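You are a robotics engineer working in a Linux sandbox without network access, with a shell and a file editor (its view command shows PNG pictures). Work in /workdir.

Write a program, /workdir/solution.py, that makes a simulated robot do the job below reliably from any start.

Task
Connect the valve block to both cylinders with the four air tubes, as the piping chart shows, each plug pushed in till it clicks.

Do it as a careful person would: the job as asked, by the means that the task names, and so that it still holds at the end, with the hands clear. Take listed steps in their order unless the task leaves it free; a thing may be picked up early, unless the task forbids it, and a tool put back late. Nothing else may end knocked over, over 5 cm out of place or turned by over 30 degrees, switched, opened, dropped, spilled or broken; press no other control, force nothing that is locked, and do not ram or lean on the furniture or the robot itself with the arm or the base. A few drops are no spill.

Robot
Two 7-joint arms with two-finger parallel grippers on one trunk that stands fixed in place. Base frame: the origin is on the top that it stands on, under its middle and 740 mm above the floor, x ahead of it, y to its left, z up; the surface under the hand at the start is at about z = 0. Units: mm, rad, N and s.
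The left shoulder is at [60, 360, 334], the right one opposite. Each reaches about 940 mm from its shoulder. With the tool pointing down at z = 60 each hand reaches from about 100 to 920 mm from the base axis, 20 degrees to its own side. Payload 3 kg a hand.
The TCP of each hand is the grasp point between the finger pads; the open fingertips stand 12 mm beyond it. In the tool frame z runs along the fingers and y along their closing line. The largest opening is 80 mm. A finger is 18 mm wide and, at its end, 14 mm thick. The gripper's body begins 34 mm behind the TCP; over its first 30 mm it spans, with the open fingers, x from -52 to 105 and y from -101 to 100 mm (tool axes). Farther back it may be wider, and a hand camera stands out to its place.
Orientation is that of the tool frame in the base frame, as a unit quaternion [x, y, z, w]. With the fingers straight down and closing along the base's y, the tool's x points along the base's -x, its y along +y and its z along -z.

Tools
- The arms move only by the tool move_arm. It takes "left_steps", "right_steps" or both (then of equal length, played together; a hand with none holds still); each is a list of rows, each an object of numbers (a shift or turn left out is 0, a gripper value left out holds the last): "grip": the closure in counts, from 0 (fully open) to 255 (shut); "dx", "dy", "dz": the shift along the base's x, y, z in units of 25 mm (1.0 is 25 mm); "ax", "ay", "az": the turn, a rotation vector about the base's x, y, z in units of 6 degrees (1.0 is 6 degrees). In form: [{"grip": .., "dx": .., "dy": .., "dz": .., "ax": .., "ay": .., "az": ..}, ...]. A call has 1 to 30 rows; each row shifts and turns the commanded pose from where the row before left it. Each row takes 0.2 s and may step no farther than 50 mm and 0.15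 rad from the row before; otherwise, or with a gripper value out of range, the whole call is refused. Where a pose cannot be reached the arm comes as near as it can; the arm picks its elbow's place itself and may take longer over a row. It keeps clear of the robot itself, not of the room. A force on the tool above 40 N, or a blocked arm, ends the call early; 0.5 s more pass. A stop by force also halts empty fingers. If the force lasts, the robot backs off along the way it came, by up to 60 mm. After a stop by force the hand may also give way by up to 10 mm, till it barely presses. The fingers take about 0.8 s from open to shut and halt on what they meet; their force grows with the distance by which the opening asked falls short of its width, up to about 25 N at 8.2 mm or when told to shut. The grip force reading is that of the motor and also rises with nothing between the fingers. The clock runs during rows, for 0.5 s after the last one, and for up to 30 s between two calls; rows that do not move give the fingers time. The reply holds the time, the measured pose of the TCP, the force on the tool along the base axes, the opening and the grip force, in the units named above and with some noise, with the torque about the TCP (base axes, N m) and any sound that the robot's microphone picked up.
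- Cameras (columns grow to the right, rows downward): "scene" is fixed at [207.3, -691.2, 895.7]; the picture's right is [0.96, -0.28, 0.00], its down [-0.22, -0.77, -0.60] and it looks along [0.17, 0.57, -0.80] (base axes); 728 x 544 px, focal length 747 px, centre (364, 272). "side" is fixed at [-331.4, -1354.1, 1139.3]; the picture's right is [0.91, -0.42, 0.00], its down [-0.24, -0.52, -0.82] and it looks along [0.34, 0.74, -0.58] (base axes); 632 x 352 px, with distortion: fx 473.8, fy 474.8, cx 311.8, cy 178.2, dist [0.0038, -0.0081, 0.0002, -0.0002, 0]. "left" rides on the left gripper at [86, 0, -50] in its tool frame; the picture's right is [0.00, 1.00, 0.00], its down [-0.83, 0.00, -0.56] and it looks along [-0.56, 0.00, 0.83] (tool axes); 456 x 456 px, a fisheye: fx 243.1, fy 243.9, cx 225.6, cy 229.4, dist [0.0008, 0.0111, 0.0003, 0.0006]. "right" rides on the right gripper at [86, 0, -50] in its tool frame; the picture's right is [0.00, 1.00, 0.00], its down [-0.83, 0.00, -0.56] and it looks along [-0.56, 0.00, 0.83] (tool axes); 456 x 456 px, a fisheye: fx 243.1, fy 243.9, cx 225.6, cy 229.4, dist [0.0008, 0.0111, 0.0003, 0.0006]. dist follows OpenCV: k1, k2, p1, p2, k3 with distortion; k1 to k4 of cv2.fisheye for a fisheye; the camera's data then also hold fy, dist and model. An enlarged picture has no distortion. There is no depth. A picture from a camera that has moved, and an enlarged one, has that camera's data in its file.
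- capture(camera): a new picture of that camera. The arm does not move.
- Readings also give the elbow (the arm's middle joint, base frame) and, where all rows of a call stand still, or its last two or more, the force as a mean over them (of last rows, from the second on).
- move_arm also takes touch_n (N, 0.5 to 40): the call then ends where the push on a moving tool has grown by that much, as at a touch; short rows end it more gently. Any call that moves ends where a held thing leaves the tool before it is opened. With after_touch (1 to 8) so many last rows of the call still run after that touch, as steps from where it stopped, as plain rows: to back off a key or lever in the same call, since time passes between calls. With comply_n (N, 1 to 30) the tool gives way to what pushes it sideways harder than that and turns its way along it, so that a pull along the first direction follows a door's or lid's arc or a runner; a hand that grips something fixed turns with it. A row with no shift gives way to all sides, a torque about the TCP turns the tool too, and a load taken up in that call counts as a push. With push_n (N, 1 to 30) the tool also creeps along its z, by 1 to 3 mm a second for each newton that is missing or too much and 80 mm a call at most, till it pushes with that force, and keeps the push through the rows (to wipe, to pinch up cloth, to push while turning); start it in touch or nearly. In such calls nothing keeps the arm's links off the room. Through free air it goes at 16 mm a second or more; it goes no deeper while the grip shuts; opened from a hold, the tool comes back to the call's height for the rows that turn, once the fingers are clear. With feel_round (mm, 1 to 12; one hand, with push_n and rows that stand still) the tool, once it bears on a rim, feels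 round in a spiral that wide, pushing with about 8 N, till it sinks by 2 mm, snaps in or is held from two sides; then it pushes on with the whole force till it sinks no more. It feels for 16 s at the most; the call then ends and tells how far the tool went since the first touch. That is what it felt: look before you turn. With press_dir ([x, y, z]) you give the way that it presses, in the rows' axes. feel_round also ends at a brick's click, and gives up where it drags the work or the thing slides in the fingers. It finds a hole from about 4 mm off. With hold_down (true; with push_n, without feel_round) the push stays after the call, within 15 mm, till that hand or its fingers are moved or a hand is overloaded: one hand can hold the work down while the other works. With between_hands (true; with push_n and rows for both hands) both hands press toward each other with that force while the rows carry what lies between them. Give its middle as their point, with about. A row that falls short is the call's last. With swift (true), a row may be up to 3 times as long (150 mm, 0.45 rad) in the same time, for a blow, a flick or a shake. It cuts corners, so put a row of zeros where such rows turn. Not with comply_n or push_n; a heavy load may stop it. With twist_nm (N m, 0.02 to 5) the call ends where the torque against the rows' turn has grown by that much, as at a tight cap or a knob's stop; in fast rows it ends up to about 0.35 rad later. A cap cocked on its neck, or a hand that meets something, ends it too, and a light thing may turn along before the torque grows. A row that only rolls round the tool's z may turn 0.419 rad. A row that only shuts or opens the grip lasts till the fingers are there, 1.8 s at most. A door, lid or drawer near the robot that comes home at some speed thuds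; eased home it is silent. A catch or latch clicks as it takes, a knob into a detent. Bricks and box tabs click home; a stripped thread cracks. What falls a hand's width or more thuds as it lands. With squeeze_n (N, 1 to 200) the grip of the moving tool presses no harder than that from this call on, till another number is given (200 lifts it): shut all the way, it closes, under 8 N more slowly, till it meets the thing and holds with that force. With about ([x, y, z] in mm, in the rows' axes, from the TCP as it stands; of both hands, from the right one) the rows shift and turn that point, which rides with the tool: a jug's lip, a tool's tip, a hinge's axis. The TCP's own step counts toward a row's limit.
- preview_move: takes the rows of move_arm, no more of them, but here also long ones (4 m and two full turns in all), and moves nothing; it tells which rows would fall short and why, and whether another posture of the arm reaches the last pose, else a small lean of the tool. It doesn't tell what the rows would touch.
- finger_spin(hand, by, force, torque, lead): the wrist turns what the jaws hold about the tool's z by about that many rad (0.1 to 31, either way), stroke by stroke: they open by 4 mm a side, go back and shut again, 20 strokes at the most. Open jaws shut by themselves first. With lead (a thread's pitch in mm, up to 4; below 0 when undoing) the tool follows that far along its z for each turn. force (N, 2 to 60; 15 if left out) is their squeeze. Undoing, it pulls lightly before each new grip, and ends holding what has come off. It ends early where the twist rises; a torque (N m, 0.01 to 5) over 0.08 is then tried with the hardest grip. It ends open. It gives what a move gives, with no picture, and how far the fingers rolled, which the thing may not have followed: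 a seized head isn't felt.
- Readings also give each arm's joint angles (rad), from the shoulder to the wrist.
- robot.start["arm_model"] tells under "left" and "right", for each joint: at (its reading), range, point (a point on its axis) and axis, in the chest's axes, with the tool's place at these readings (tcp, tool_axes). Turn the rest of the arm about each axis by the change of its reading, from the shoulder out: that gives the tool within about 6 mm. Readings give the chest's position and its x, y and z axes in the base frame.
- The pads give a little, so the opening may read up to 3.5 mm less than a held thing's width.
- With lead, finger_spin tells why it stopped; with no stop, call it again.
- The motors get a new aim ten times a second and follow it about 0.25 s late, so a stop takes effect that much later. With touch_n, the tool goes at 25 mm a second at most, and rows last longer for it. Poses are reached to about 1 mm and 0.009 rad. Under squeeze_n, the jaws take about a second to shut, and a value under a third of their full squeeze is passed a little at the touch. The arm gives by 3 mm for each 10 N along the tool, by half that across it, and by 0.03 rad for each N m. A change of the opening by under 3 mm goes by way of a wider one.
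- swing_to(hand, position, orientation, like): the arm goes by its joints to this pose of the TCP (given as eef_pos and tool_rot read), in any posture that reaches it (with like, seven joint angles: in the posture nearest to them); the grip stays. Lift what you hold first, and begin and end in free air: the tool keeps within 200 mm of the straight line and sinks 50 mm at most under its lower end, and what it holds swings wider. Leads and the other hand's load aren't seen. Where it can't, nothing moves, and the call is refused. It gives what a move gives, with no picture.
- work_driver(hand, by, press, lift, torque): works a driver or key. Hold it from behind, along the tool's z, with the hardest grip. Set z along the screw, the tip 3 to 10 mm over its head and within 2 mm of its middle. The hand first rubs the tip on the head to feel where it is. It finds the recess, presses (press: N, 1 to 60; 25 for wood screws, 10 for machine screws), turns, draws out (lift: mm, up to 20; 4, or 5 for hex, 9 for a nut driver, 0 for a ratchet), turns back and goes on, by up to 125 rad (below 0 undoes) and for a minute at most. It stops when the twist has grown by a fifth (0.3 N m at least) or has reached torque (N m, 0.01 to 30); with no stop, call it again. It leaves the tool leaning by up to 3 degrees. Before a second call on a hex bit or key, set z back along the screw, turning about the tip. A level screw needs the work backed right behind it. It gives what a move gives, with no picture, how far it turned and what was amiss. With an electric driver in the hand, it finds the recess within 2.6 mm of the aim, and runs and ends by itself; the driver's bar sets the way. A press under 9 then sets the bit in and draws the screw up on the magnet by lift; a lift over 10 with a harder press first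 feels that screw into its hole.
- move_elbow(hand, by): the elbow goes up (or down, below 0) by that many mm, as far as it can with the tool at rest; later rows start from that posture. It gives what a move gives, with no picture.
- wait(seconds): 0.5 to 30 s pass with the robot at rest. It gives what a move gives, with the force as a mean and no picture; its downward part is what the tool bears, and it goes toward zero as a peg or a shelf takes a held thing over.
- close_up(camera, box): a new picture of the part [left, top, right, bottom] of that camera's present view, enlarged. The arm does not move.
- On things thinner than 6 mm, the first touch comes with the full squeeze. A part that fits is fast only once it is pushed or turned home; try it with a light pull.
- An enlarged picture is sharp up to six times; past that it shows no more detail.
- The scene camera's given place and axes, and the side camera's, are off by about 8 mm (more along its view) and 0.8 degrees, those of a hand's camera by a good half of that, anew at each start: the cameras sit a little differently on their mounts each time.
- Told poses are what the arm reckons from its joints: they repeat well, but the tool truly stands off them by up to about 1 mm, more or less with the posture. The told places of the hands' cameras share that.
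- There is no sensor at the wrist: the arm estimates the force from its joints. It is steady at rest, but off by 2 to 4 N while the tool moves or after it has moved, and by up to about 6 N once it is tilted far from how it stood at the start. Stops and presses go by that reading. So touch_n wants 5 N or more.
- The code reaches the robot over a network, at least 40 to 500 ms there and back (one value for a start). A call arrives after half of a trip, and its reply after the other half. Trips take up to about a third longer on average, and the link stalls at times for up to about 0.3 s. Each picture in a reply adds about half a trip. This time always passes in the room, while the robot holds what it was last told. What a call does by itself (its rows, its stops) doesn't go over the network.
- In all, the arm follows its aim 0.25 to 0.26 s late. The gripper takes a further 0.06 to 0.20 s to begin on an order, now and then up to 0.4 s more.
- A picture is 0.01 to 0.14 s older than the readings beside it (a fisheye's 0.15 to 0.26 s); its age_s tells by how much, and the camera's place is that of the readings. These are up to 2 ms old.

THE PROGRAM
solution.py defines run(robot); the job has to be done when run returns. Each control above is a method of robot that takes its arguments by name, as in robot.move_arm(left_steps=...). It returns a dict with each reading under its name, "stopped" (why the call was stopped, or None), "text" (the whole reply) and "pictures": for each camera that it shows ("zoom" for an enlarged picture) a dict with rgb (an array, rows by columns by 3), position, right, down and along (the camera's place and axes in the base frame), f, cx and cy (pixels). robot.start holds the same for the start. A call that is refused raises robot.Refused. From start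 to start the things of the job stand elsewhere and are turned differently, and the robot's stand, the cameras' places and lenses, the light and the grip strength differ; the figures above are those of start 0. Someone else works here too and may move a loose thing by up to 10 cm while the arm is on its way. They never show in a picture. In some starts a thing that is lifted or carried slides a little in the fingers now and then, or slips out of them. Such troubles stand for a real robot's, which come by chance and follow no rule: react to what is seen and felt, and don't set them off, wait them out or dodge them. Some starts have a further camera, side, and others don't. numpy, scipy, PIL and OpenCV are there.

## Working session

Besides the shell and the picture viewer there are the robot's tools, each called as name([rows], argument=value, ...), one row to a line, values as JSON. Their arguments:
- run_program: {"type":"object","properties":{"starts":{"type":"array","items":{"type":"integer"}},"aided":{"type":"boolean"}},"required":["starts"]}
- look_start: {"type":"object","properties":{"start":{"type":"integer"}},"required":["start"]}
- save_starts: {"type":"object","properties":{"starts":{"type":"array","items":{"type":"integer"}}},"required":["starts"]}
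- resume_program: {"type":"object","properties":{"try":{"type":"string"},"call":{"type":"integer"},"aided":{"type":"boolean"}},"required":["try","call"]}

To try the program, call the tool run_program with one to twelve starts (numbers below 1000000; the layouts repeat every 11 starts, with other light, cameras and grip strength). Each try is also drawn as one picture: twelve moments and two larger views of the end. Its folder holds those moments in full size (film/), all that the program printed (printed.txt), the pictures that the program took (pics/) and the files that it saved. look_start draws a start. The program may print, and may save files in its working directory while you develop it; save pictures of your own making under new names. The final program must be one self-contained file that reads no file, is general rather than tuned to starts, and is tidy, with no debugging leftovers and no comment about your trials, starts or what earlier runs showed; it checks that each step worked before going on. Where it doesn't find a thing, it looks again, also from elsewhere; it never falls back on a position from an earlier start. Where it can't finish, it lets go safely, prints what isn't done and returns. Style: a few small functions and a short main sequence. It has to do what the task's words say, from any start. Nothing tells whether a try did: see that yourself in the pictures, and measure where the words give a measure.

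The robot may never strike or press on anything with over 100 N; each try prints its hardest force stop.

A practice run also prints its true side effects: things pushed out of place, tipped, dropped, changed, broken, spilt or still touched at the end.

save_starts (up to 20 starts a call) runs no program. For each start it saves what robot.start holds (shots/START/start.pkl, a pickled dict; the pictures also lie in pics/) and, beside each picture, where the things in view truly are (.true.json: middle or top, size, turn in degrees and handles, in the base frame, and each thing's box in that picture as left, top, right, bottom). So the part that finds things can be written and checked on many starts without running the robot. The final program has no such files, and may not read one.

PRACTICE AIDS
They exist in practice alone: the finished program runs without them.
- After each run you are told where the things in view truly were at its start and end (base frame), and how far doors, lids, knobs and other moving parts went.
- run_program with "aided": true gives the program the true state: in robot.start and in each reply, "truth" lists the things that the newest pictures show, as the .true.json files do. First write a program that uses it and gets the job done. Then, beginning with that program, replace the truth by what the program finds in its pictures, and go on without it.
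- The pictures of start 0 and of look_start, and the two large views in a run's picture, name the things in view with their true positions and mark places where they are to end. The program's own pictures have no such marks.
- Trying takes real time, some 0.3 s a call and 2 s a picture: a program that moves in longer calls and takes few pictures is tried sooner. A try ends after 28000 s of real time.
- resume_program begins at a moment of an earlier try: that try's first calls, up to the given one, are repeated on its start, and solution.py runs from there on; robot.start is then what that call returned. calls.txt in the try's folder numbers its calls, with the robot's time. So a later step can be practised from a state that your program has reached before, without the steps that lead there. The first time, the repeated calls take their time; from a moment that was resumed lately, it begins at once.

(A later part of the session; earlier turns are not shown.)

View /workdir/v/sc0.png

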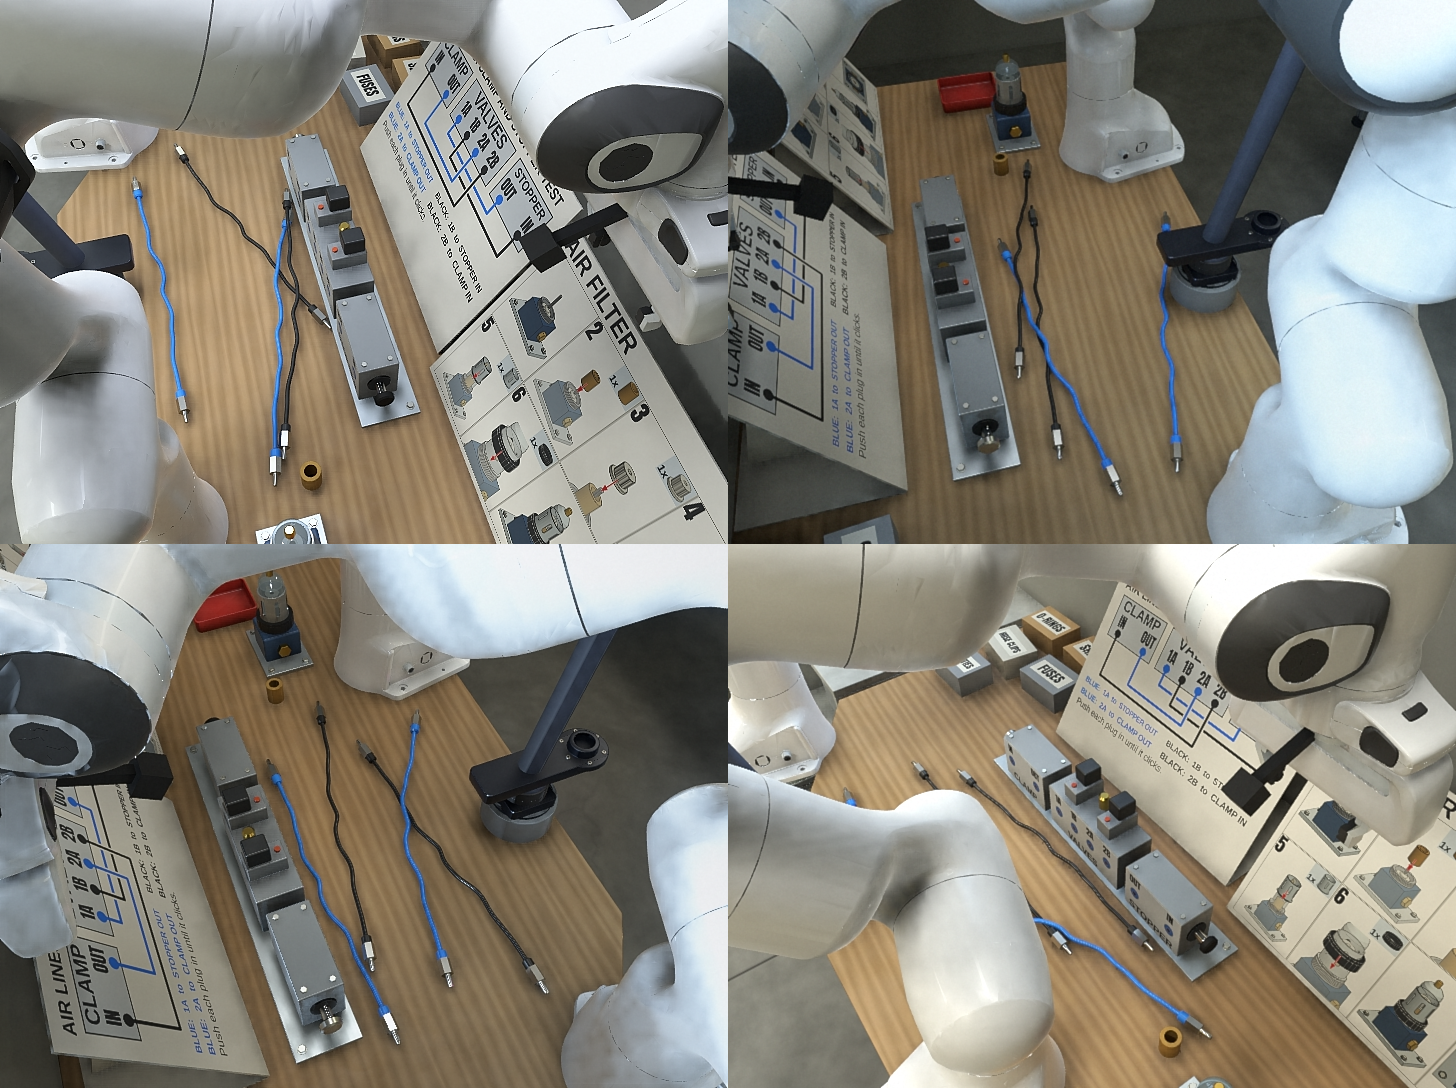

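View /workdir/v/sc1.png

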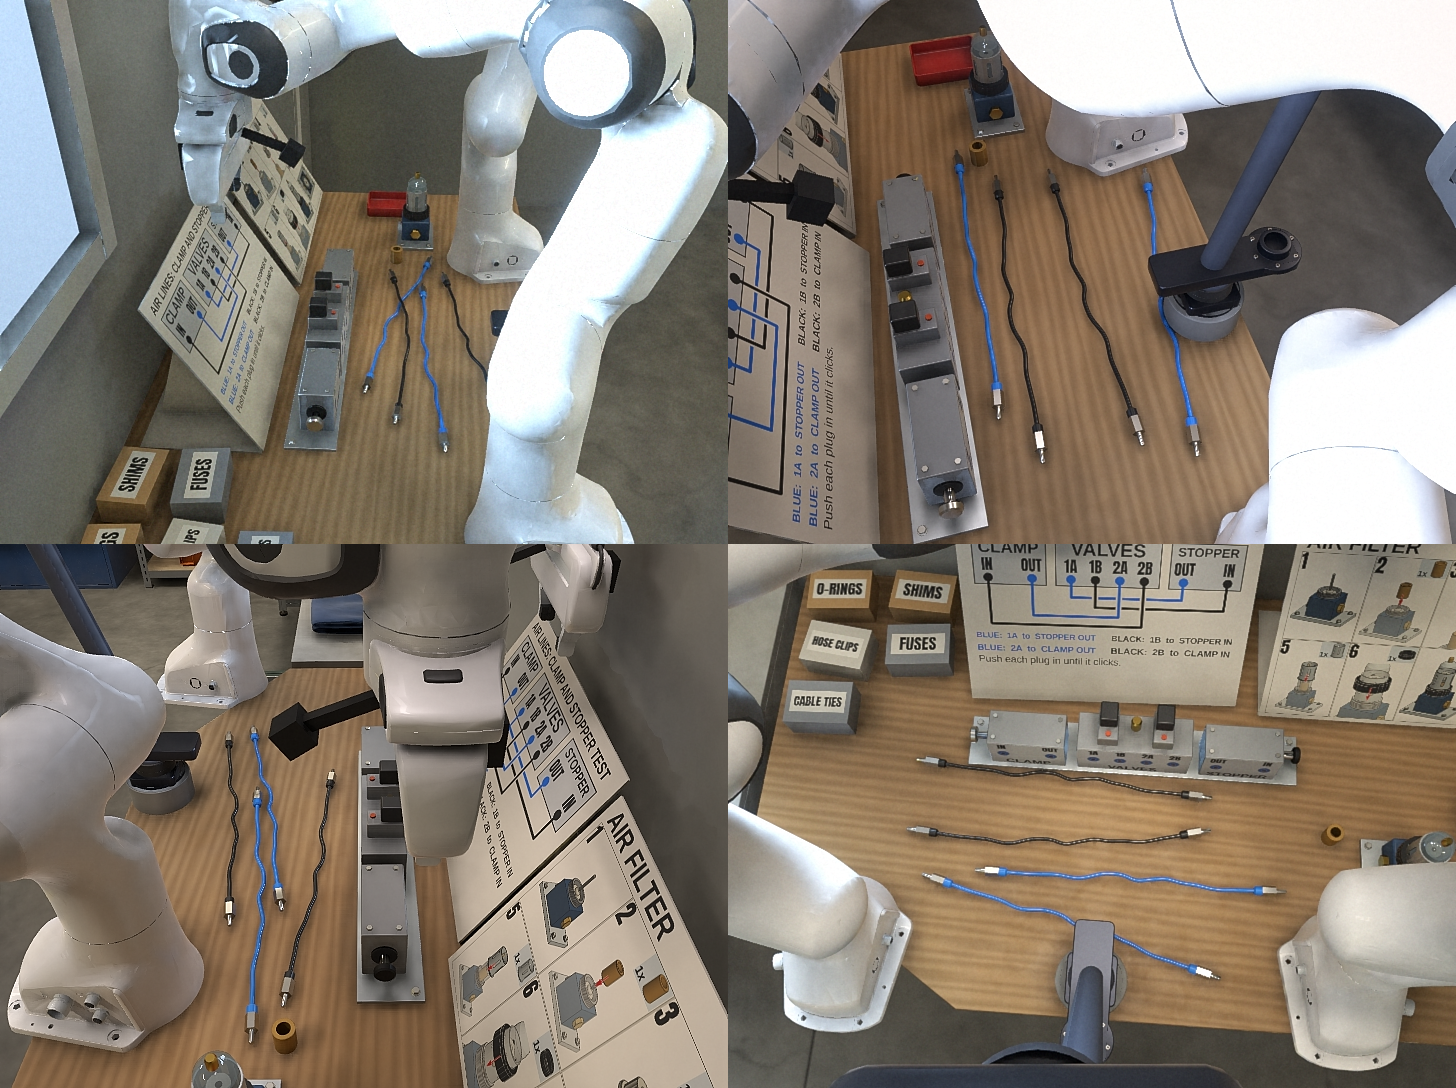

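View /workdir/v/sc2.png

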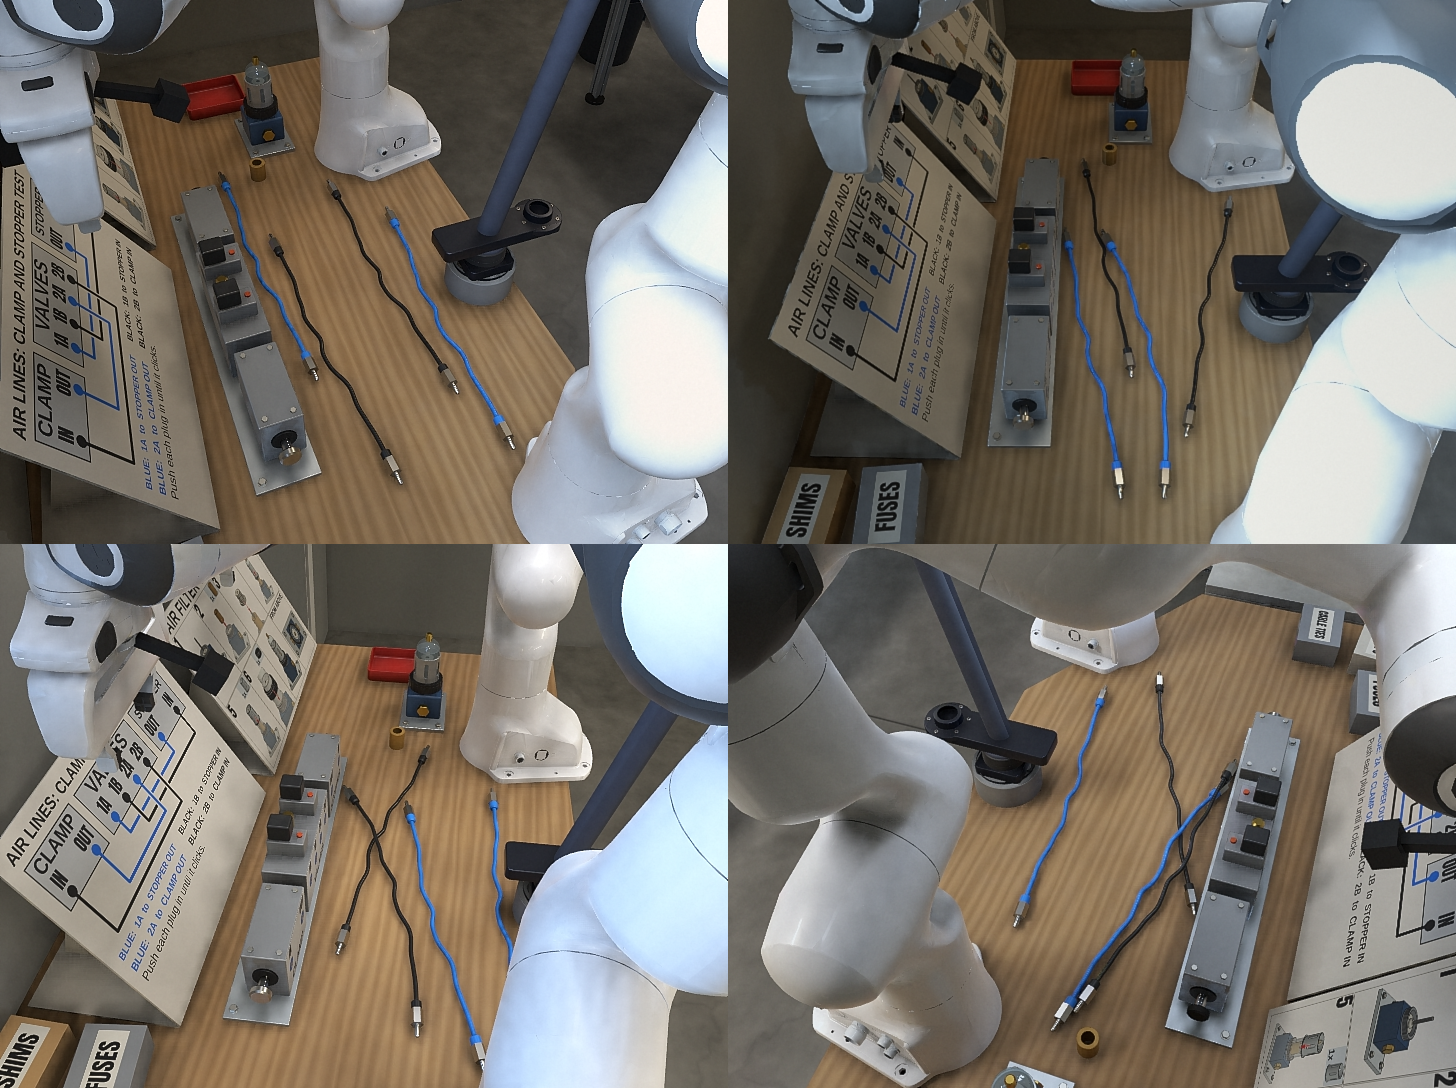

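```bash
cd /workdir; python3 -c "
import json,glob,pickle
for s in range(20):
    seen={}
    for f in glob.glob(f'shots/{s}/pics/*.true.json'):
        for t in json.load(open(f))['things']:
            seen[(t['name'],tuple(t['centre']))]=t
    d=pickle.load(open(f'shots/{s}/start.pkl','rb'))
    print('START',s,d['left_eef_pos'],d['right_eef_pos'],d['chest position'],[ (k,v['rgb'].shape,v['f']) for k,v in d['pictures'].items()], d['pictures']['scene']['position'])
    if s<12:
      for k,t in seen.items():
        if 'air tube' in k[0]: continue
        print('   ',k,t.get('size'),t.get('yaw'),t.get('tilt'))
"
```

```text
START 0 [563.3, 101.1, 387.5] [533.0, -381.2, 380.6] [-0.1, -0.0, 334.0] [('scene', (544, 728, 3), 747.3), ('right', (456, 456, 3), 243.1), ('left', (456, 456, 3), 243.1), ('side', (352, 632, 3), 473.8)] [ 207.3 -691.2  895.7]
    ('blue tube plug', (79.0, 210.0, 7.0)) [14.0, 16.0, 48.0] -83.0 90
    ('blue tube plug', (100.0, -204.0, 7.0)) [14.0, 16.0, 48.0] -66.0 90
    ('black tube plug', (158.0, 270.0, 7.0)) [14.0, 16.0, 48.0] -98.0 90
    ('black tube plug', (308.0, -117.0, 7.0)) [14.0, 16.0, 48.0] -62.0 91
    ('blue tube plug', (304.0, 81.0, 7.0)) [14.0, 16.0, 48.0] -22.0 87
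    ('blue tube plug', (200.0, -319.0, 8.0)) [14.0, 16.0, 48.0] 168.0 90
    ('black tube plug', (309.0, 115.0, 14.0)) [14.0, 16.0, 48.0] 66.0 83
    ('black tube plug', (218.0, -288.0, 7.0)) [14.0, 16.0, 48.0] -147.0 90
    ('leaflet', (529.0, -445.0, 133.0)) [420.0, 193.0, 265.0] -90.0 0
    ('piping chart', (549.0, -8.0, 133.0)) [420.0, 193.0, 265.0] -91.0 0
    ('shim carton', (595.0, 315.0, 23.0)) [100.0, 70.0, 45.0] -93.0 0
    ('fuse carton', (500.0, 310.0, 23.0)) [100.0, 70.0, 45.0] -85.0 0
START 1 [546.3, 151.4, 336.8] [529.0, -331.5, 354.0] [-0.1, -0.1, 333.9] [('scene', (544, 728, 3), 715.7), ('right', (456, 456, 3), 243.1), ('left', (456, 456, 3), 243.1), ('side', (352, 632, 3), 443.8)] [362.9 640.9 793. ]
    ('blue tube plug', (134.0, 252.0, 7.0)) [14.0, 16.0, 48.0] -104.0 90
    ('blue tube plug', (9.0, -143.0, 7.0)) [14.0, 16.0, 48.0] -87.0 90
    ('black tube plug', (291.0, 69.0, 7.0)) [14.0, 16.0, 48.0] 78.0 88
    ('black tube plug', (196.0, -334.0, 7.0)) [14.0, 16.0, 48.0] -74.0 90
    ('blue tube plug', (217.0, 261.0, 7.0)) [14.0, 16.0, 48.0] 168.0 90
    ('blue tube plug', (272.0, -149.0, 7.0)) [14.0, 16.0, 48.0] -79.0 90
    ('black tube plug', (269.0, 198.0, 7.0)) [14.0, 16.0, 48.0] -88.0 90
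    ('black tube plug', (212.0, -213.0, 7.0)) [14.0, 16.0, 48.0] -84.0 90
    ('leaflet', (529.0, -445.0, 133.0)) [420.0, 193.0, 265.0] -90.0 0
    ('piping chart', (547.0, 3.0, 133.0)) [420.0, 193.0, 265.0] -91.0 0
    ('fuse carton', (500.0, 310.0, 23.0)) [100.0, 70.0, 45.0] -85.0 0
    ('shim carton', (595.0, 315.0, 23.0)) [100.0, 70.0, 45.0] -93.0 0
START 2 [536.4, 117.8, 363.4] [440.3, -274.5, 403.9] [-0.0, 0.1, 333.9] [('scene', (544, 728, 3), 747.3), ('right', (456, 456, 3), 243.1), ('left', (456, 456, 3), 243.1), ('side', (352, 632, 3), 333.2)] [426.2 491.2 836.3]
    ('blue tube plug', (195.0, 176.0, 7.0)) [14.0, 16.0, 48.0] -155.0 90
    ('blue tube plug', (58.0, -210.0, 7.0)) [14.0, 16.0, 48.0] 52.0 90
    ('black tube plug', (98.0, 226.0, 7.0)) [14.0, 16.0, 48.0] -96.0 90
    ('black tube plug', (153.0, -184.0, 7.0)) [14.0, 16.0, 48.0] -90.0 90
    ('blue tube plug', (285.0, 215.0, 7.0)) [14.0, 16.0, 48.0] -85.0 90
    ('blue tube plug', (292.0, -199.0, 7.0)) [14.0, 16.0, 48.0] -68.0 90
    ('black tube plug', (273.0, 122.0, 7.0)) [14.0, 16.0, 48.0] -98.0 90
    ('black tube plug', (188.0, -283.0, 7.0)) [14.0, 16.0, 48.0] -81.0 90
    ('piping chart', (533.0, 9.0, 133.0)) [420.0, 193.0, 265.0] -89.0 0
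    ('leaflet', (529.0, -445.0, 133.0)) [420.0, 193.0, 265.0] -90.0 0
    ('fuse carton', (500.0, 310.0, 23.0)) [100.0, 70.0, 45.0] -85.0 0
    ('shim carton', (595.0, 315.0, 23.0)) [100.0, 70.0, 45.0] -93.0 0
START 3 [483.5, -37.9, 381.9] [371.5, -447.1, 358.4] [-0.1, 0.0, 334.1] [('scene', (544, 728, 3), 705.2), ('right', (456, 456, 3), 243.1), ('left', (456, 456, 3), 243.1), ('side', (352, 632, 3), 351.9)] [ -31.5 -695.9  820.6]
    ('blue tube plug', (86.0, 174.0, 7.0)) [14.0, 16.0, 48.0] -94.0 90
    ('blue tube plug', (34.0, -237.0, 7.0)) [14.0, 16.0, 48.0] -76.0 90
    ('black tube plug', (207.0, 166.0, 7.0)) [14.0, 16.0, 48.0] -67.0 90
    ('black tube plug', (214.0, -248.0, 7.0)) [14.0, 16.0, 48.0] -79.0 90
    ('blue tube plug', (98.0, -84.0, 7.0)) [14.0, 16.0, 48.0] 134.0 89
    ('blue tube plug', (282.0, -444.0, 7.0)) [14.0, 16.0, 48.0] 28.0 90
    ('black tube plug', (260.0, 104.0, 7.0)) [14.0, 16.0, 48.0] -174.0 90
    ('black tube plug', (304.0, -308.0, 7.0)) [14.0, 16.0, 48.0] 3.0 91
    ('piping chart', (545.0, -95.0, 133.0)) [420.0, 193.0, 265.0] -88.0 0
    ('filter bowl', (200.0, -550.0, 111.0)) [51.0, 51.0, 102.0] -90.0 0
    ('baffle nut', (200.0, -550.0, 106.0)) [31.0, 31.0, 20.0] -90.0 0
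    ('leaflet', (529.0, -545.0, 133.0)) [420.0, 193.0, 265.0] -90.0 0
START 4 [466.2, 135.4, 392.1] [524.2, -377.7, 392.5] [0.0, 0.1, 334.2] [('scene', (544, 728, 3), 747.3), ('right', (456, 456, 3), 243.1), ('left', (456, 456, 3), 243.1), ('side', (352, 632, 3), 402.8)] [ 228.8 1025.7  842.7]
    ('blue tube plug', (280.0, 63.0, 7.0)) [14.0, 16.0, 48.0] -61.0 90
    ('blue tube plug', (171.0, -336.0, 7.0)) [14.0, 16.0, 48.0] -94.0 90
    ('black tube plug', (53.0, 135.0, 7.0)) [14.0, 16.0, 48.0] -75.0 90
    ('black tube plug', (138.0, -270.0, 7.0)) [14.0, 16.0, 48.0] -57.0 90
    ('blue tube plug', (153.0, 187.0, 7.0)) [14.0, 16.0, 48.0] -86.0 90
    ('blue tube plug', (184.0, -225.0, 7.0)) [14.0, 16.0, 48.0] -81.0 90
    ('black tube plug', (228.0, 134.0, 7.0)) [14.0, 16.0, 48.0] 172.0 92
    ('black tube plug', (247.0, -277.0, 7.0)) [14.0, 16.0, 48.0] 14.0 90
    ('leaflet', (529.0, -445.0, 133.0)) [420.0, 193.0, 265.0] -90.0 0
    ('piping chart', (526.0, 14.0, 133.0)) [420.0, 193.0, 265.0] -90.0 0
    ('fuse carton', (500.0, 310.0, 23.0)) [100.0, 70.0, 45.0] -85.0 0
    ('shim carton', (595.0, 315.0, 23.0)) [100.0, 70.0, 45.0] -93.0 0
START 5 [469.4, 122.1, 380.9] [484.2, -321.8, 343.2] [0.0, -0.0, 334.2] [('scene', (544, 728, 3), 747.3), ('right', (456, 456, 3), 243.1), ('left', (456, 456, 3), 243.1), ('side', (352, 632, 3), 334.7)] [276.8 506.5 824.1]
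    ('blue tube plug', (69.0, 171.0, 7.0)) [14.0, 16.0, 48.0] -95.0 90
    ('blue tube plug', (4.0, -238.0, 7.0)) [14.0, 16.0, 48.0] -78.0 90
    ('black tube plug', (131.0, 143.0, 7.0)) [14.0, 16.0, 48.0] -85.0 90
    ('black tube plug', (141.0, -271.0, 7.0)) [14.0, 16.0, 48.0] -68.0 90
    ('blue tube plug', (283.0, 70.0, 7.0)) [14.0, 16.0, 48.0] 174.0 90
    ('blue tube plug', (273.0, -345.0, 7.0)) [14.0, 16.0, 48.0] -1.0 91
    ('black tube plug', (245.0, 136.0, 7.0)) [14.0, 16.0, 48.0] -89.0 90
    ('black tube plug', (223.0, -277.0, 7.0)) [14.0, 16.0, 48.0] -72.0 90
    ('leaflet', (529.0, -445.0, 133.0)) [420.0, 193.0, 265.0] -90.0 0
    ('piping chart', (522.0, 6.0, 133.0)) [420.0, 193.0, 265.0] -93.0 0
    ('filter bowl', (200.0, -450.0, 111.0)) [51.0, 51.0, 102.0] -90.0 0
    ('baffle nut', (200.0, -450.0, 106.0)) [31.0, 31.0, 20.0] -90.0 0
START 6 [558.4, -101.5, 334.9] [376.3, -450.3, 354.3] [-0.0, 0.1, 334.0] [('scene', (544, 728, 3), 649.7), ('right', (456, 456, 3), 243.1), ('left', (456, 456, 3), 243.1), ('side', (352, 632, 3), 369.4)] [ 324.8 -820.1  659.8]
    ('blue tube plug', (156.0, -13.0, 7.0)) [14.0, 16.0, 48.0] -80.0 90
    ('blue tube plug', (200.0, -424.0, 7.0)) [14.0, 16.0, 48.0] -63.0 90
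    ('black tube plug', (84.0, 152.0, 7.0)) [14.0, 16.0, 48.0] -77.0 90
    ('black tube plug', (148.0, -257.0, 7.0)) [14.0, 16.0, 48.0] -60.0 90
    ('blue tube plug', (127.0, 173.0, 7.0)) [14.0, 16.0, 48.0] -74.0 90
    ('blue tube plug', (213.0, -232.0, 7.0)) [14.0, 16.0, 48.0] -57.0 90
    ('black tube plug', (274.0, 34.0, 7.0)) [14.0, 16.0, 48.0] -92.0 90
    ('black tube plug', (236.0, -378.0, 7.0)) [14.0, 16.0, 48.0] -74.0 90
    ('piping chart', (544.0, -100.0, 133.0)) [420.0, 193.0, 265.0] -90.0 0
    ('filter bowl', (200.0, -550.0, 111.0)) [51.0, 51.0, 102.0] -90.0 0
    ('baffle nut', (200.0, -550.0, 106.0)) [31.0, 31.0, 20.0] -90.0 0
    ('leaflet', (529.0, -545.0, 133.0)) [420.0, 193.0, 265.0] -90.0 0
START 7 [528.9, 102.6, 352.1] [564.5, -331.9, 367.3] [0.3, -0.0, 334.1] [('scene', (544, 728, 3), 747.3), ('right', (456, 456, 3), 243.1), ('left', (456, 456, 3), 243.1), ('side', (352, 632, 3), 473.8)] [ -79.2  -13.3 1112.8]
    ('blue tube plug', (133.0, 239.0, 7.0)) [14.0, 16.0, 48.0] -102.0 90
    ('blue tube plug', (24.0, -161.0, 7.0)) [14.0, 16.0, 48.0] -84.0 90
    ('black tube plug', (205.0, 271.0, 7.0)) [14.0, 16.0, 48.0] -108.0 90
    ('black tube plug', (232.0, -141.0, 7.0)) [14.0, 16.0, 48.0] -49.0 90
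    ('blue tube plug', (151.0, 160.0, 7.0)) [14.0, 16.0, 48.0] -78.0 90
    ('blue tube plug', (150.0, -254.0, 7.0)) [14.0, 16.0, 48.0] -71.0 90
    ('black tube plug', (318.0, 272.0, 7.0)) [14.0, 16.0, 48.0] -98.0 90
    ('black tube plug', (290.0, -141.0, 7.0)) [14.0, 16.0, 48.0] -90.0 90
    ('piping chart', (535.0, 15.0, 133.0)) [420.0, 193.0, 265.0] -88.0 0
    ('leaflet', (529.0, -445.0, 133.0)) [420.0, 193.0, 265.0] -90.0 0
    ('fuse carton', (500.0, 310.0, 23.0)) [100.0, 70.0, 45.0] -85.0 0
    ('shim carton', (595.0, 315.0, 23.0)) [100.0, 70.0, 45.0] -93.0 0
START 8 [481.3, 60.0, 382.0] [549.5, -421.3, 382.8] [0.1, -0.2, 334.2] [('scene', (544, 728, 3), 747.3), ('right', (456, 456, 3), 243.1), ('left', (456, 456, 3), 243.1), ('side', (352, 632, 3), 374.0)] [430.7 631.7 822.6]
    ('blue tube plug', (89.0, 246.0, 7.0)) [14.0, 16.0, 48.0] -89.0 90
    ('blue tube plug', (70.0, -167.0, 7.0)) [14.0, 16.0, 48.0] -72.0 90
    ('black tube plug', (119.0, 149.0, 7.0)) [14.0, 16.0, 48.0] -84.0 90
    ('black tube plug', (135.0, -265.0, 7.0)) [14.0, 16.0, 48.0] -67.0 90
    ('blue tube plug', (283.0, 64.0, 7.0)) [14.0, 16.0, 48.0] -84.0 90
    ('blue tube plug', (299.0, -349.0, 7.0)) [14.0, 16.0, 48.0] -67.0 90
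    ('black tube plug', (238.0, 240.0, 7.0)) [14.0, 16.0, 48.0] -83.0 90
    ('black tube plug', (262.0, -174.0, 7.0)) [14.0, 16.0, 48.0] -66.0 90
    ('leaflet', (529.0, -445.0, 133.0)) [420.0, 193.0, 265.0] -90.0 0
    ('piping chart', (531.0, 24.0, 133.0)) [420.0, 193.0, 265.0] -94.0 0
    ('fuse carton', (500.0, 310.0, 23.0)) [100.0, 70.0, 45.0] -85.0 0
    ('filter bowl', (200.0, -450.0, 111.0)) [51.0, 51.0, 102.0] -90.0 0
START 9 [482.2, 53.3, 371.8] [523.8, -334.5, 328.3] [-0.1, 0.0, 334.1] [('scene', (544, 728, 3), 690.7), ('right', (456, 456, 3), 243.1), ('left', (456, 456, 3), 243.1), ('side', (352, 632, 3), 473.8)] [265.2 630.  834.4]
    ('blue tube plug', (175.0, 259.0, 7.0)) [14.0, 16.0, 48.0] -125.0 90
    ('blue tube plug', (244.0, -146.0, 7.0)) [14.0, 16.0, 48.0] -36.0 90
    ('black tube plug', (139.0, 177.0, 7.0)) [14.0, 16.0, 48.0] -89.0 90
    ('black tube plug', (39.0, -224.0, 7.0)) [14.0, 16.0, 48.0] -81.0 90
    ('blue tube plug', (232.0, 260.0, 7.0)) [14.0, 16.0, 48.0] -81.0 90
    ('blue tube plug', (309.0, -147.0, 7.0)) [14.0, 16.0, 48.0] -72.0 90
    ('black tube plug', (215.0, 88.0, 7.0)) [14.0, 16.0, 48.0] -86.0 90
    ('black tube plug', (283.0, -320.0, 7.0)) [14.0, 16.0, 48.0] -72.0 90
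    ('leaflet', (529.0, -445.0, 133.0)) [420.0, 193.0, 265.0] -90.0 0
    ('piping chart', (526.0, 21.0, 133.0)) [420.0, 193.0, 265.0] -91.0 0
    ('filter bowl', (200.0, -450.0, 111.0)) [51.0, 51.0, 102.0] -90.0 0
    ('baffle nut', (200.0, -450.0, 106.0)) [31.0, 31.0, 20.0] -90.0 0
START 10 [467.3, 130.4, 366.3] [491.6, -349.9, 312.4] [-0.0, -0.0, 334.1] [('scene', (544, 728, 3), 721.9), ('right', (456, 456, 3), 243.1), ('left', (456, 456, 3), 243.1), ('side', (352, 632, 3), 382.2)] [176.7 650.4 768.9]
    ('blue tube plug', (45.0, 194.0, 7.0)) [14.0, 16.0, 48.0] -85.0 90
    ('blue tube plug', (76.0, -219.0, 7.0)) [14.0, 16.0, 48.0] -65.0 90
    ('black tube plug', (274.0, 85.0, 7.0)) [14.0, 16.0, 48.0] -76.0 90
    ('black tube plug', (190.0, -319.0, 7.0)) [14.0, 16.0, 48.0] -103.0 90
    ('blue tube plug', (94.0, 226.0, 7.0)) [14.0, 16.0, 48.0] -69.0 90
    ('blue tube plug', (206.0, -172.0, 7.0)) [14.0, 16.0, 48.0] -69.0 90
    ('black tube plug', (169.0, 188.0, 7.0)) [14.0, 16.0, 48.0] -97.0 90
    ('black tube plug', (302.0, -200.0, 7.0)) [14.0, 16.0, 48.0] 122.0 87
    ('leaflet', (529.0, -445.0, 133.0)) [420.0, 193.0, 265.0] -90.0 0
    ('piping chart', (537.0, 20.0, 133.0)) [420.0, 193.0, 265.0] -91.0 0
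    ('filter bowl', (200.0, -450.0, 111.0)) [51.0, 51.0, 102.0] -90.0 0
    ('baffle nut', (200.0, -450.0, 106.0)) [31.0, 31.0, 20.0] -90.0 0
START 11 [533.8, 154.4, 325.9] [535.3, -291.9, 370.8] [-0.0, -0.1, 334.1] [('scene', (544, 728, 3), 747.3), ('right', (456, 456, 3), 243.1), ('left', (456, 456, 3), 243.1), ('side', (352, 632, 3), 343.1)] [ 344.3 -632.1  865.3]
    ('blue tube plug', (79.0, 210.0, 7.0)) [14.0, 16.0, 48.0] -84.0 90
    ('blue tube plug', (100.0, -204.0, 7.0)) [14.0, 16.0, 48.0] -66.0 90
    ('black tube plug', (159.0, 270.0, 7.0)) [14.0, 16.0, 48.0] -98.0 90
    ('black tube plug', (308.0, -117.0, 7.0)) [14.0, 16.0, 48.0] -62.0 91
    ('blue tube plug', (304.0, 81.0, 7.0)) [14.0, 16.0, 48.0] -22.0 87
    ('blue tube plug', (200.0, -319.0, 8.0)) [14.0, 16.0, 48.0] 168.0 90
    ('black tube plug', (309.0, 115.0, 14.0)) [14.0, 16.0, 48.0] 65.0 83
    ('black tube plug', (218.0, -288.0, 7.0)) [14.0, 16.0, 48.0] -147.0 90
    ('piping chart', (549.0, -8.0, 133.0)) [420.0, 193.0, 265.0] -91.0 0
    ('leaflet', (529.0, -445.0, 133.0)) [420.0, 193.0, 265.0] -90.0 0
    ('fuse carton', (500.0, 310.0, 23.0)) [100.0, 70.0, 45.0] -85.0 0
    ('shim carton', (595.0, 315.0, 23.0)) [100.0, 70.0, 45.0] -93.0 0
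START 12 [470.2, 120.8, 355.3] [451.0, -279.6, 353.1] [0.0, 0.2, 334.0] [('scene', (544, 728, 3), 747.3), ('right', (456, 456, 3), 243.1), ('left', (456, 456, 3), 243.1), ('side', (352, 632, 3), 440.9)] [ -51.4   81.1 1025.7]
START 13 [476.6, 88.2, 357.7] [529.7, -337.1, 342.6] [0.1, 0.0, 334.1] [('scene', (544, 728, 3), 740.2), ('right', (456, 456, 3), 243.1), ('left', (456, 456, 3), 243.1), ('side', (352, 632, 3), 473.8)] [-276.7  396.7  863.2]
START 14 [566.8, -30.0, 355.6] [325.7, -489.2, 401.4] [0.0, -0.0, 333.9] [('scene', (544, 728, 3), 514.2), ('right', (456, 456, 3), 243.1), ('left', (456, 456, 3), 243.1), ('side', (352, 632, 3), 438.7)] [-268.3  273.2  791.1]
START 15 [551.1, 99.3, 312.9] [550.0, -396.4, 381.6] [-0.1, -0.0, 333.9] [('scene', (544, 728, 3), 747.3), ('right', (456, 456, 3), 243.1), ('left', (456, 456, 3), 243.1), ('side', (352, 632, 3), 330.8)] [ 239.  -736.8  889.7]
START 16 [465.3, 137.6, 358.0] [475.8, -326.6, 306.4] [-0.2, 0.0, 334.0] [('scene', (544, 728, 3), 747.3), ('right', (456, 456, 3), 243.1), ('left', (456, 456, 3), 243.1), ('side', (352, 632, 3), 473.8)] [314.  514.6 790.7]
START 17 [546.7, -78.5, 341.1] [395.5, -440.0, 409.7] [-0.2, 0.1, 333.9] [('scene', (544, 728, 3), 656.8), ('right', (456, 456, 3), 243.1), ('left', (456, 456, 3), 243.1), ('side', (352, 632, 3), 345.3)] [-148.6  413.2  792.4]
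START 18 [522.3, 110.3, 345.2] [464.4, -340.3, 385.2] [0.1, 0.0, 334.0] [('scene', (544, 728, 3), 747.3), ('right', (456, 456, 3), 243.1), ('left', (456, 456, 3), 243.1), ('side', (352, 632, 3), 473.8)] [ -91.3  -27.6 1069.2]
START 19 [478.3, 82.7, 371.6] [558.6, -380.6, 351.3] [0.0, -0.1, 334.0] [('scene', (544, 728, 3), 747.3), ('right', (456, 456, 3), 243.1), ('left', (456, 456, 3), 243.1), ('side', (352, 632, 3), 376.1)] [361.5 573.1 897.5]
```

```bash
cd /workdir; python3 -c "
import cv2,numpy as np
ims=[cv2.imread(f'shots/{i}/pics/000_left.png') for i in range(12)]
ims=[cv2.resize(cv2.rotate(i,cv2.ROTATE_180),(456,456)) for i in ims]
cv2.imwrite(f'v/l.png',np.vstack([np.hstack(ims[k*4:k*4+4]) for k in range(3)]))
im=cv2.imread('shots/7/pics/000_scene.png')
cv2.imwrite('v/a.png',cv2.resize(im[140:380,170:600],None,fx=3.5,fy=3.5,interpolation=cv2.INTER_CUBIC))
"
```

```text
(no output)
```

View /workdir/v/l.png

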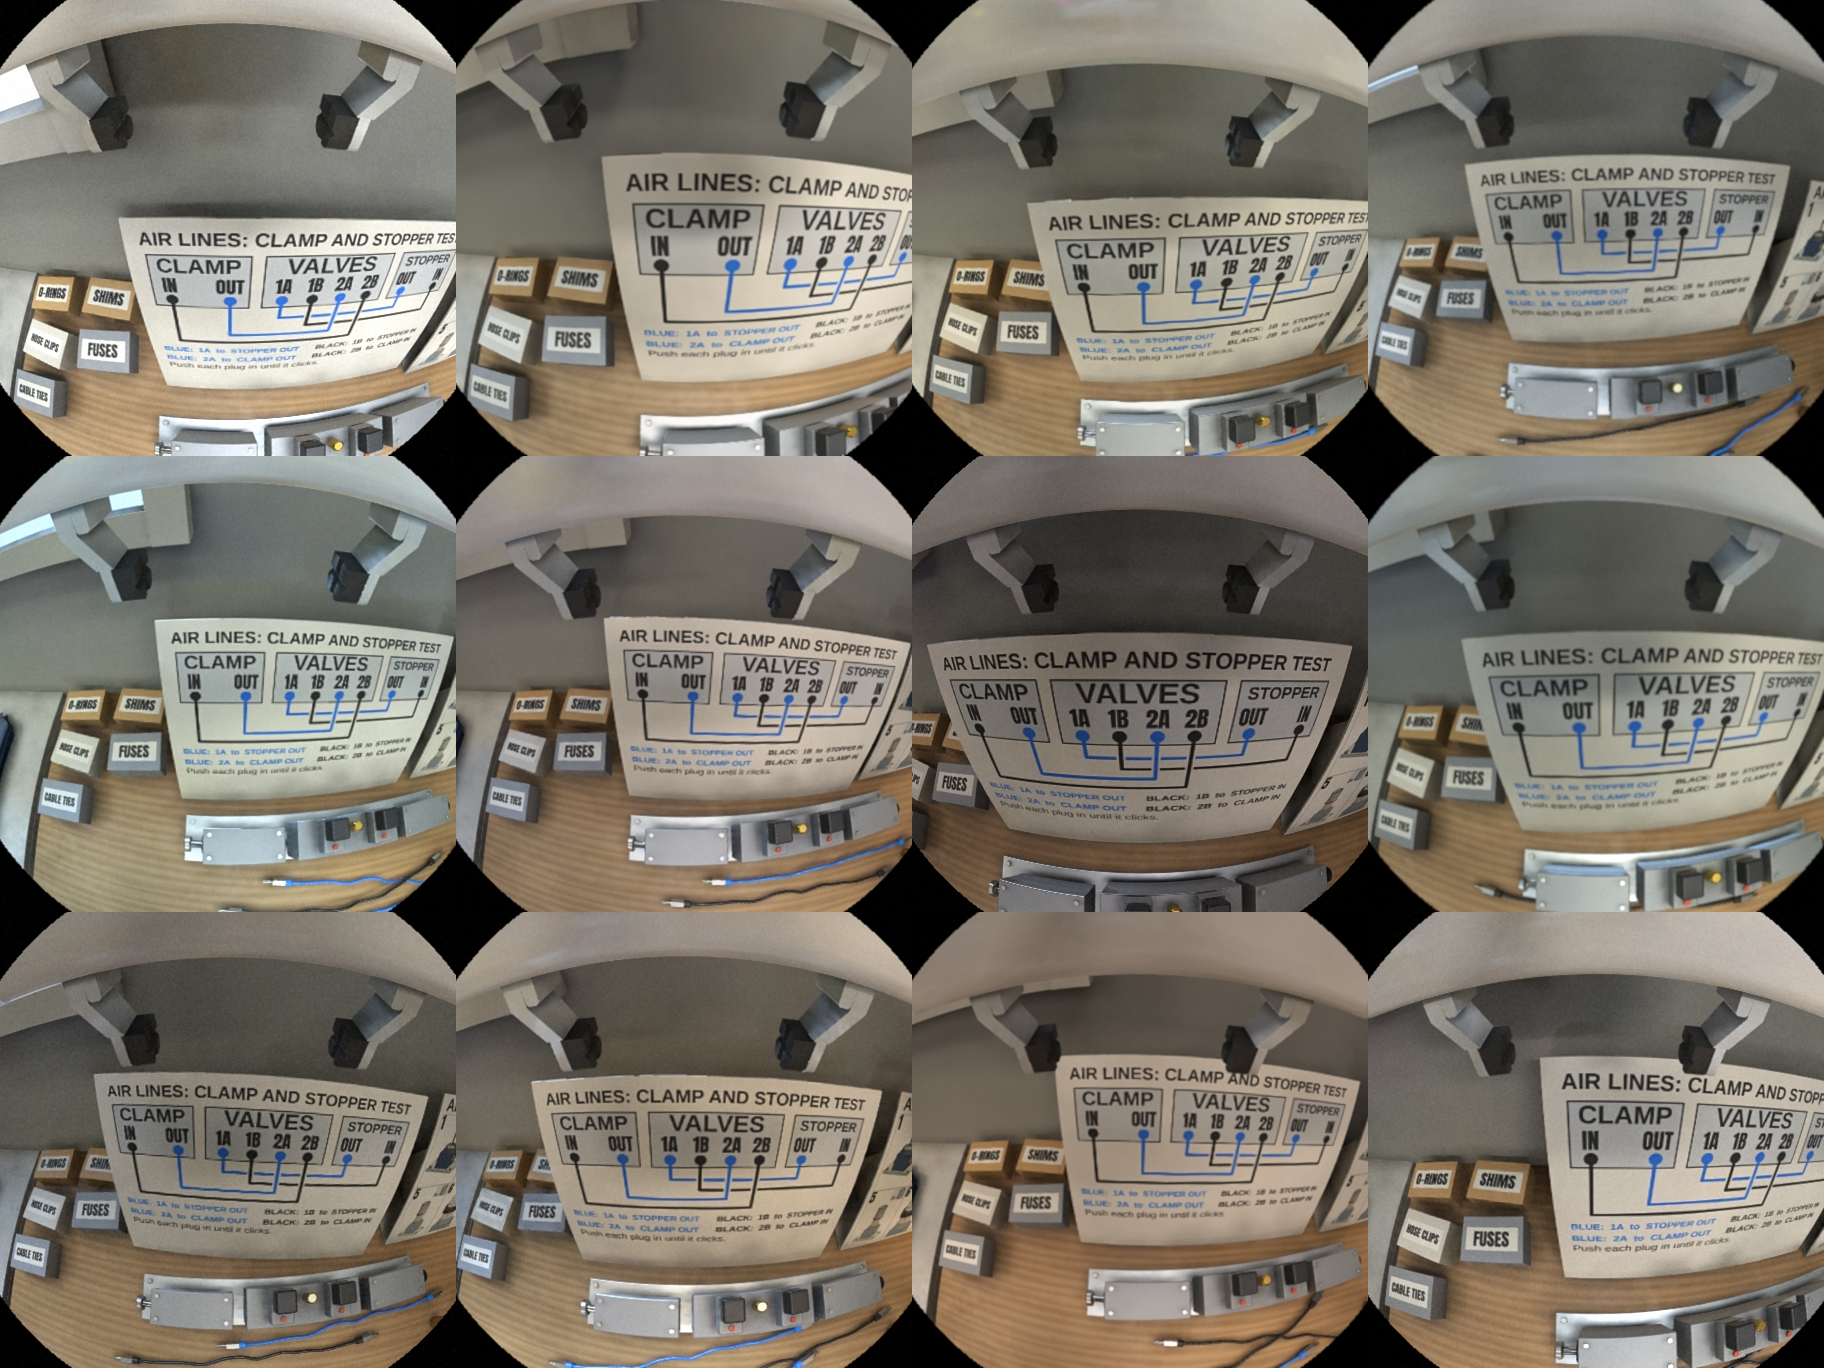

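View /workdir/v/a.png

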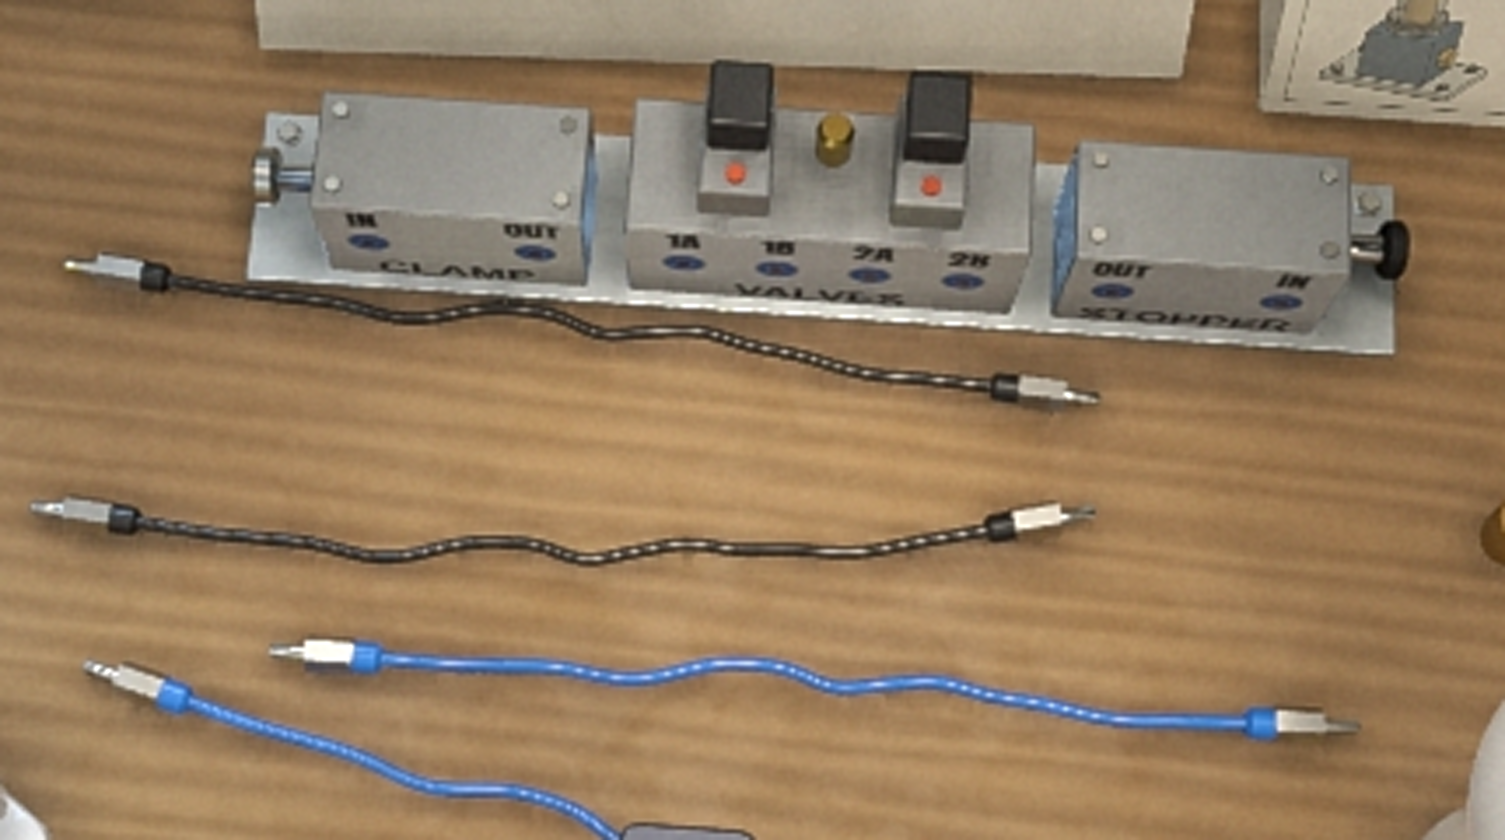

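```bash
cd /workdir; mkdir -p dev; cat > dev/base.py <<'EOF'
import time, pickle, math
import numpy as np, cv2
from scipy.spatial.transform import Rotation as Rot
np.set_printoptions(precision=2, suppress=True, linewidth=160)
class X:
    def __init__(s, robot):
        s.r=robot; s.last=robot.start; s.n=0
        s.cmd={h:s.pose(h) for h in ('left','right')}
    def pose(s,h):
        return np.array(s.last[h+'_eef_pos'],float), Rot.from_quat(s.last[h+'_tool_rot'])
    def rows(s,h,p,R,step=45,ang=0.14,grip=None):
        p0,R0=s.pose(h)
        d=np.array(p,float)-p0; w=(R*R0.inv()).as_rotvec()
        n=max(1,int(np.ceil(max(np.linalg.norm(d)/step,np.linalg.norm(w)/ang))))
        d=d/n/25; w=w/n/np.radians(6)
        row=dict(dx=d[0],dy=d[1],dz=d[2],ax=w[0],ay=w[1],az=w[2])
        row={k:float(v) for k,v in row.items()}
        if grip is not None: row['grip']=grip
        return [dict(row) for _ in range(n)]
    def move(s,h,rows,**kw):
        t=time.time()
        for i in range(0,len(rows),30):
            s.last=s.r.move_arm(**{h+'_steps':rows[i:i+30]},**kw)
            if s.last['stopped']: break
        L=s.last
        print(h,'t',L['time_s'],'p',L[h+'_eef_pos'],'F',L[h+'_ft_force'],'op',L[h+'_opening'],'stop',L['stopped'],'pics',list(L.get('pictures',{})),'real %.1f'%(time.time()-t))
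        return L
    def go(s,h,p,R,step=45,ang=0.14,grip=None,**kw):
        return s.move(h,s.rows(h,p,R,step,ang,grip),**kw)
    def cap(s,c,name=None,box=None):
        t=time.time()
        r=s.r.capture(camera=c) if box is None else s.r.close_up(camera=c,box=box)
        pic=r['pictures']['zoom' if box is not None else c]
        if name:
            pickle.dump(dict(pic=pic,state={k:v for k,v in r.items() if k!='pictures'},last={k:v for k,v in s.last.items() if k!='pictures'}),open(name+'.pkl','wb'))
            cv2.imwrite(name+'.png',pic['rgb'][...,::-1])
        print('cap',c,name,pic['rgb'].shape,'real %.1f'%(time.time()-t))
        return pic
DOWN=Rot.from_quat([0,1,0,0])
def ori(yaw=0,pitch=0,roll=0):
    return Rot.from_euler('z',yaw,degrees=True)*Rot.from_euler('x',roll,degrees=True)*Rot.from_euler('y',-pitch,degrees=True)*DOWN
EOF
cat > dev/e1.py <<'EOF'
def run(robot):
    x=X(robot)
    r=x.go('left',[300,50,300],ori())
    print(r['text']); print(r.keys())
    x.cap('left','a1')
    x.go('left',[250,20,150],ori())
    x.cap('left','a2')
    x.go('left',[250,20,60],ori())
    x.cap('left','a3')
    p=x.cap('left','a3z',[128,100,328,300])
    print({k:v for k,v in p.items() if k!='rgb'})
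    x.cap('left','a3zz',[190,150,266,226])
    x.cap('scene','s1')
    x.cap('scene','s1z',[250,100,480,330])
    x.go('left',[250,20,200],ori(),grip=210)
    x.cap('left','a4')
    x.cap('left','a4z',[168,270,288,390])
    r=x.go('right',[400,-250,300],ori())
    x.go('right',[250,-200,250],ori(90,30))
    x.cap('right','b1')
    print(robot.preview_move(left_steps=x.rows('left',[141,-271,15],ori(-90),4000,6))['text'])
EOF
cat dev/base.py dev/e1.py > solution.py
```

```text
(no output)
```

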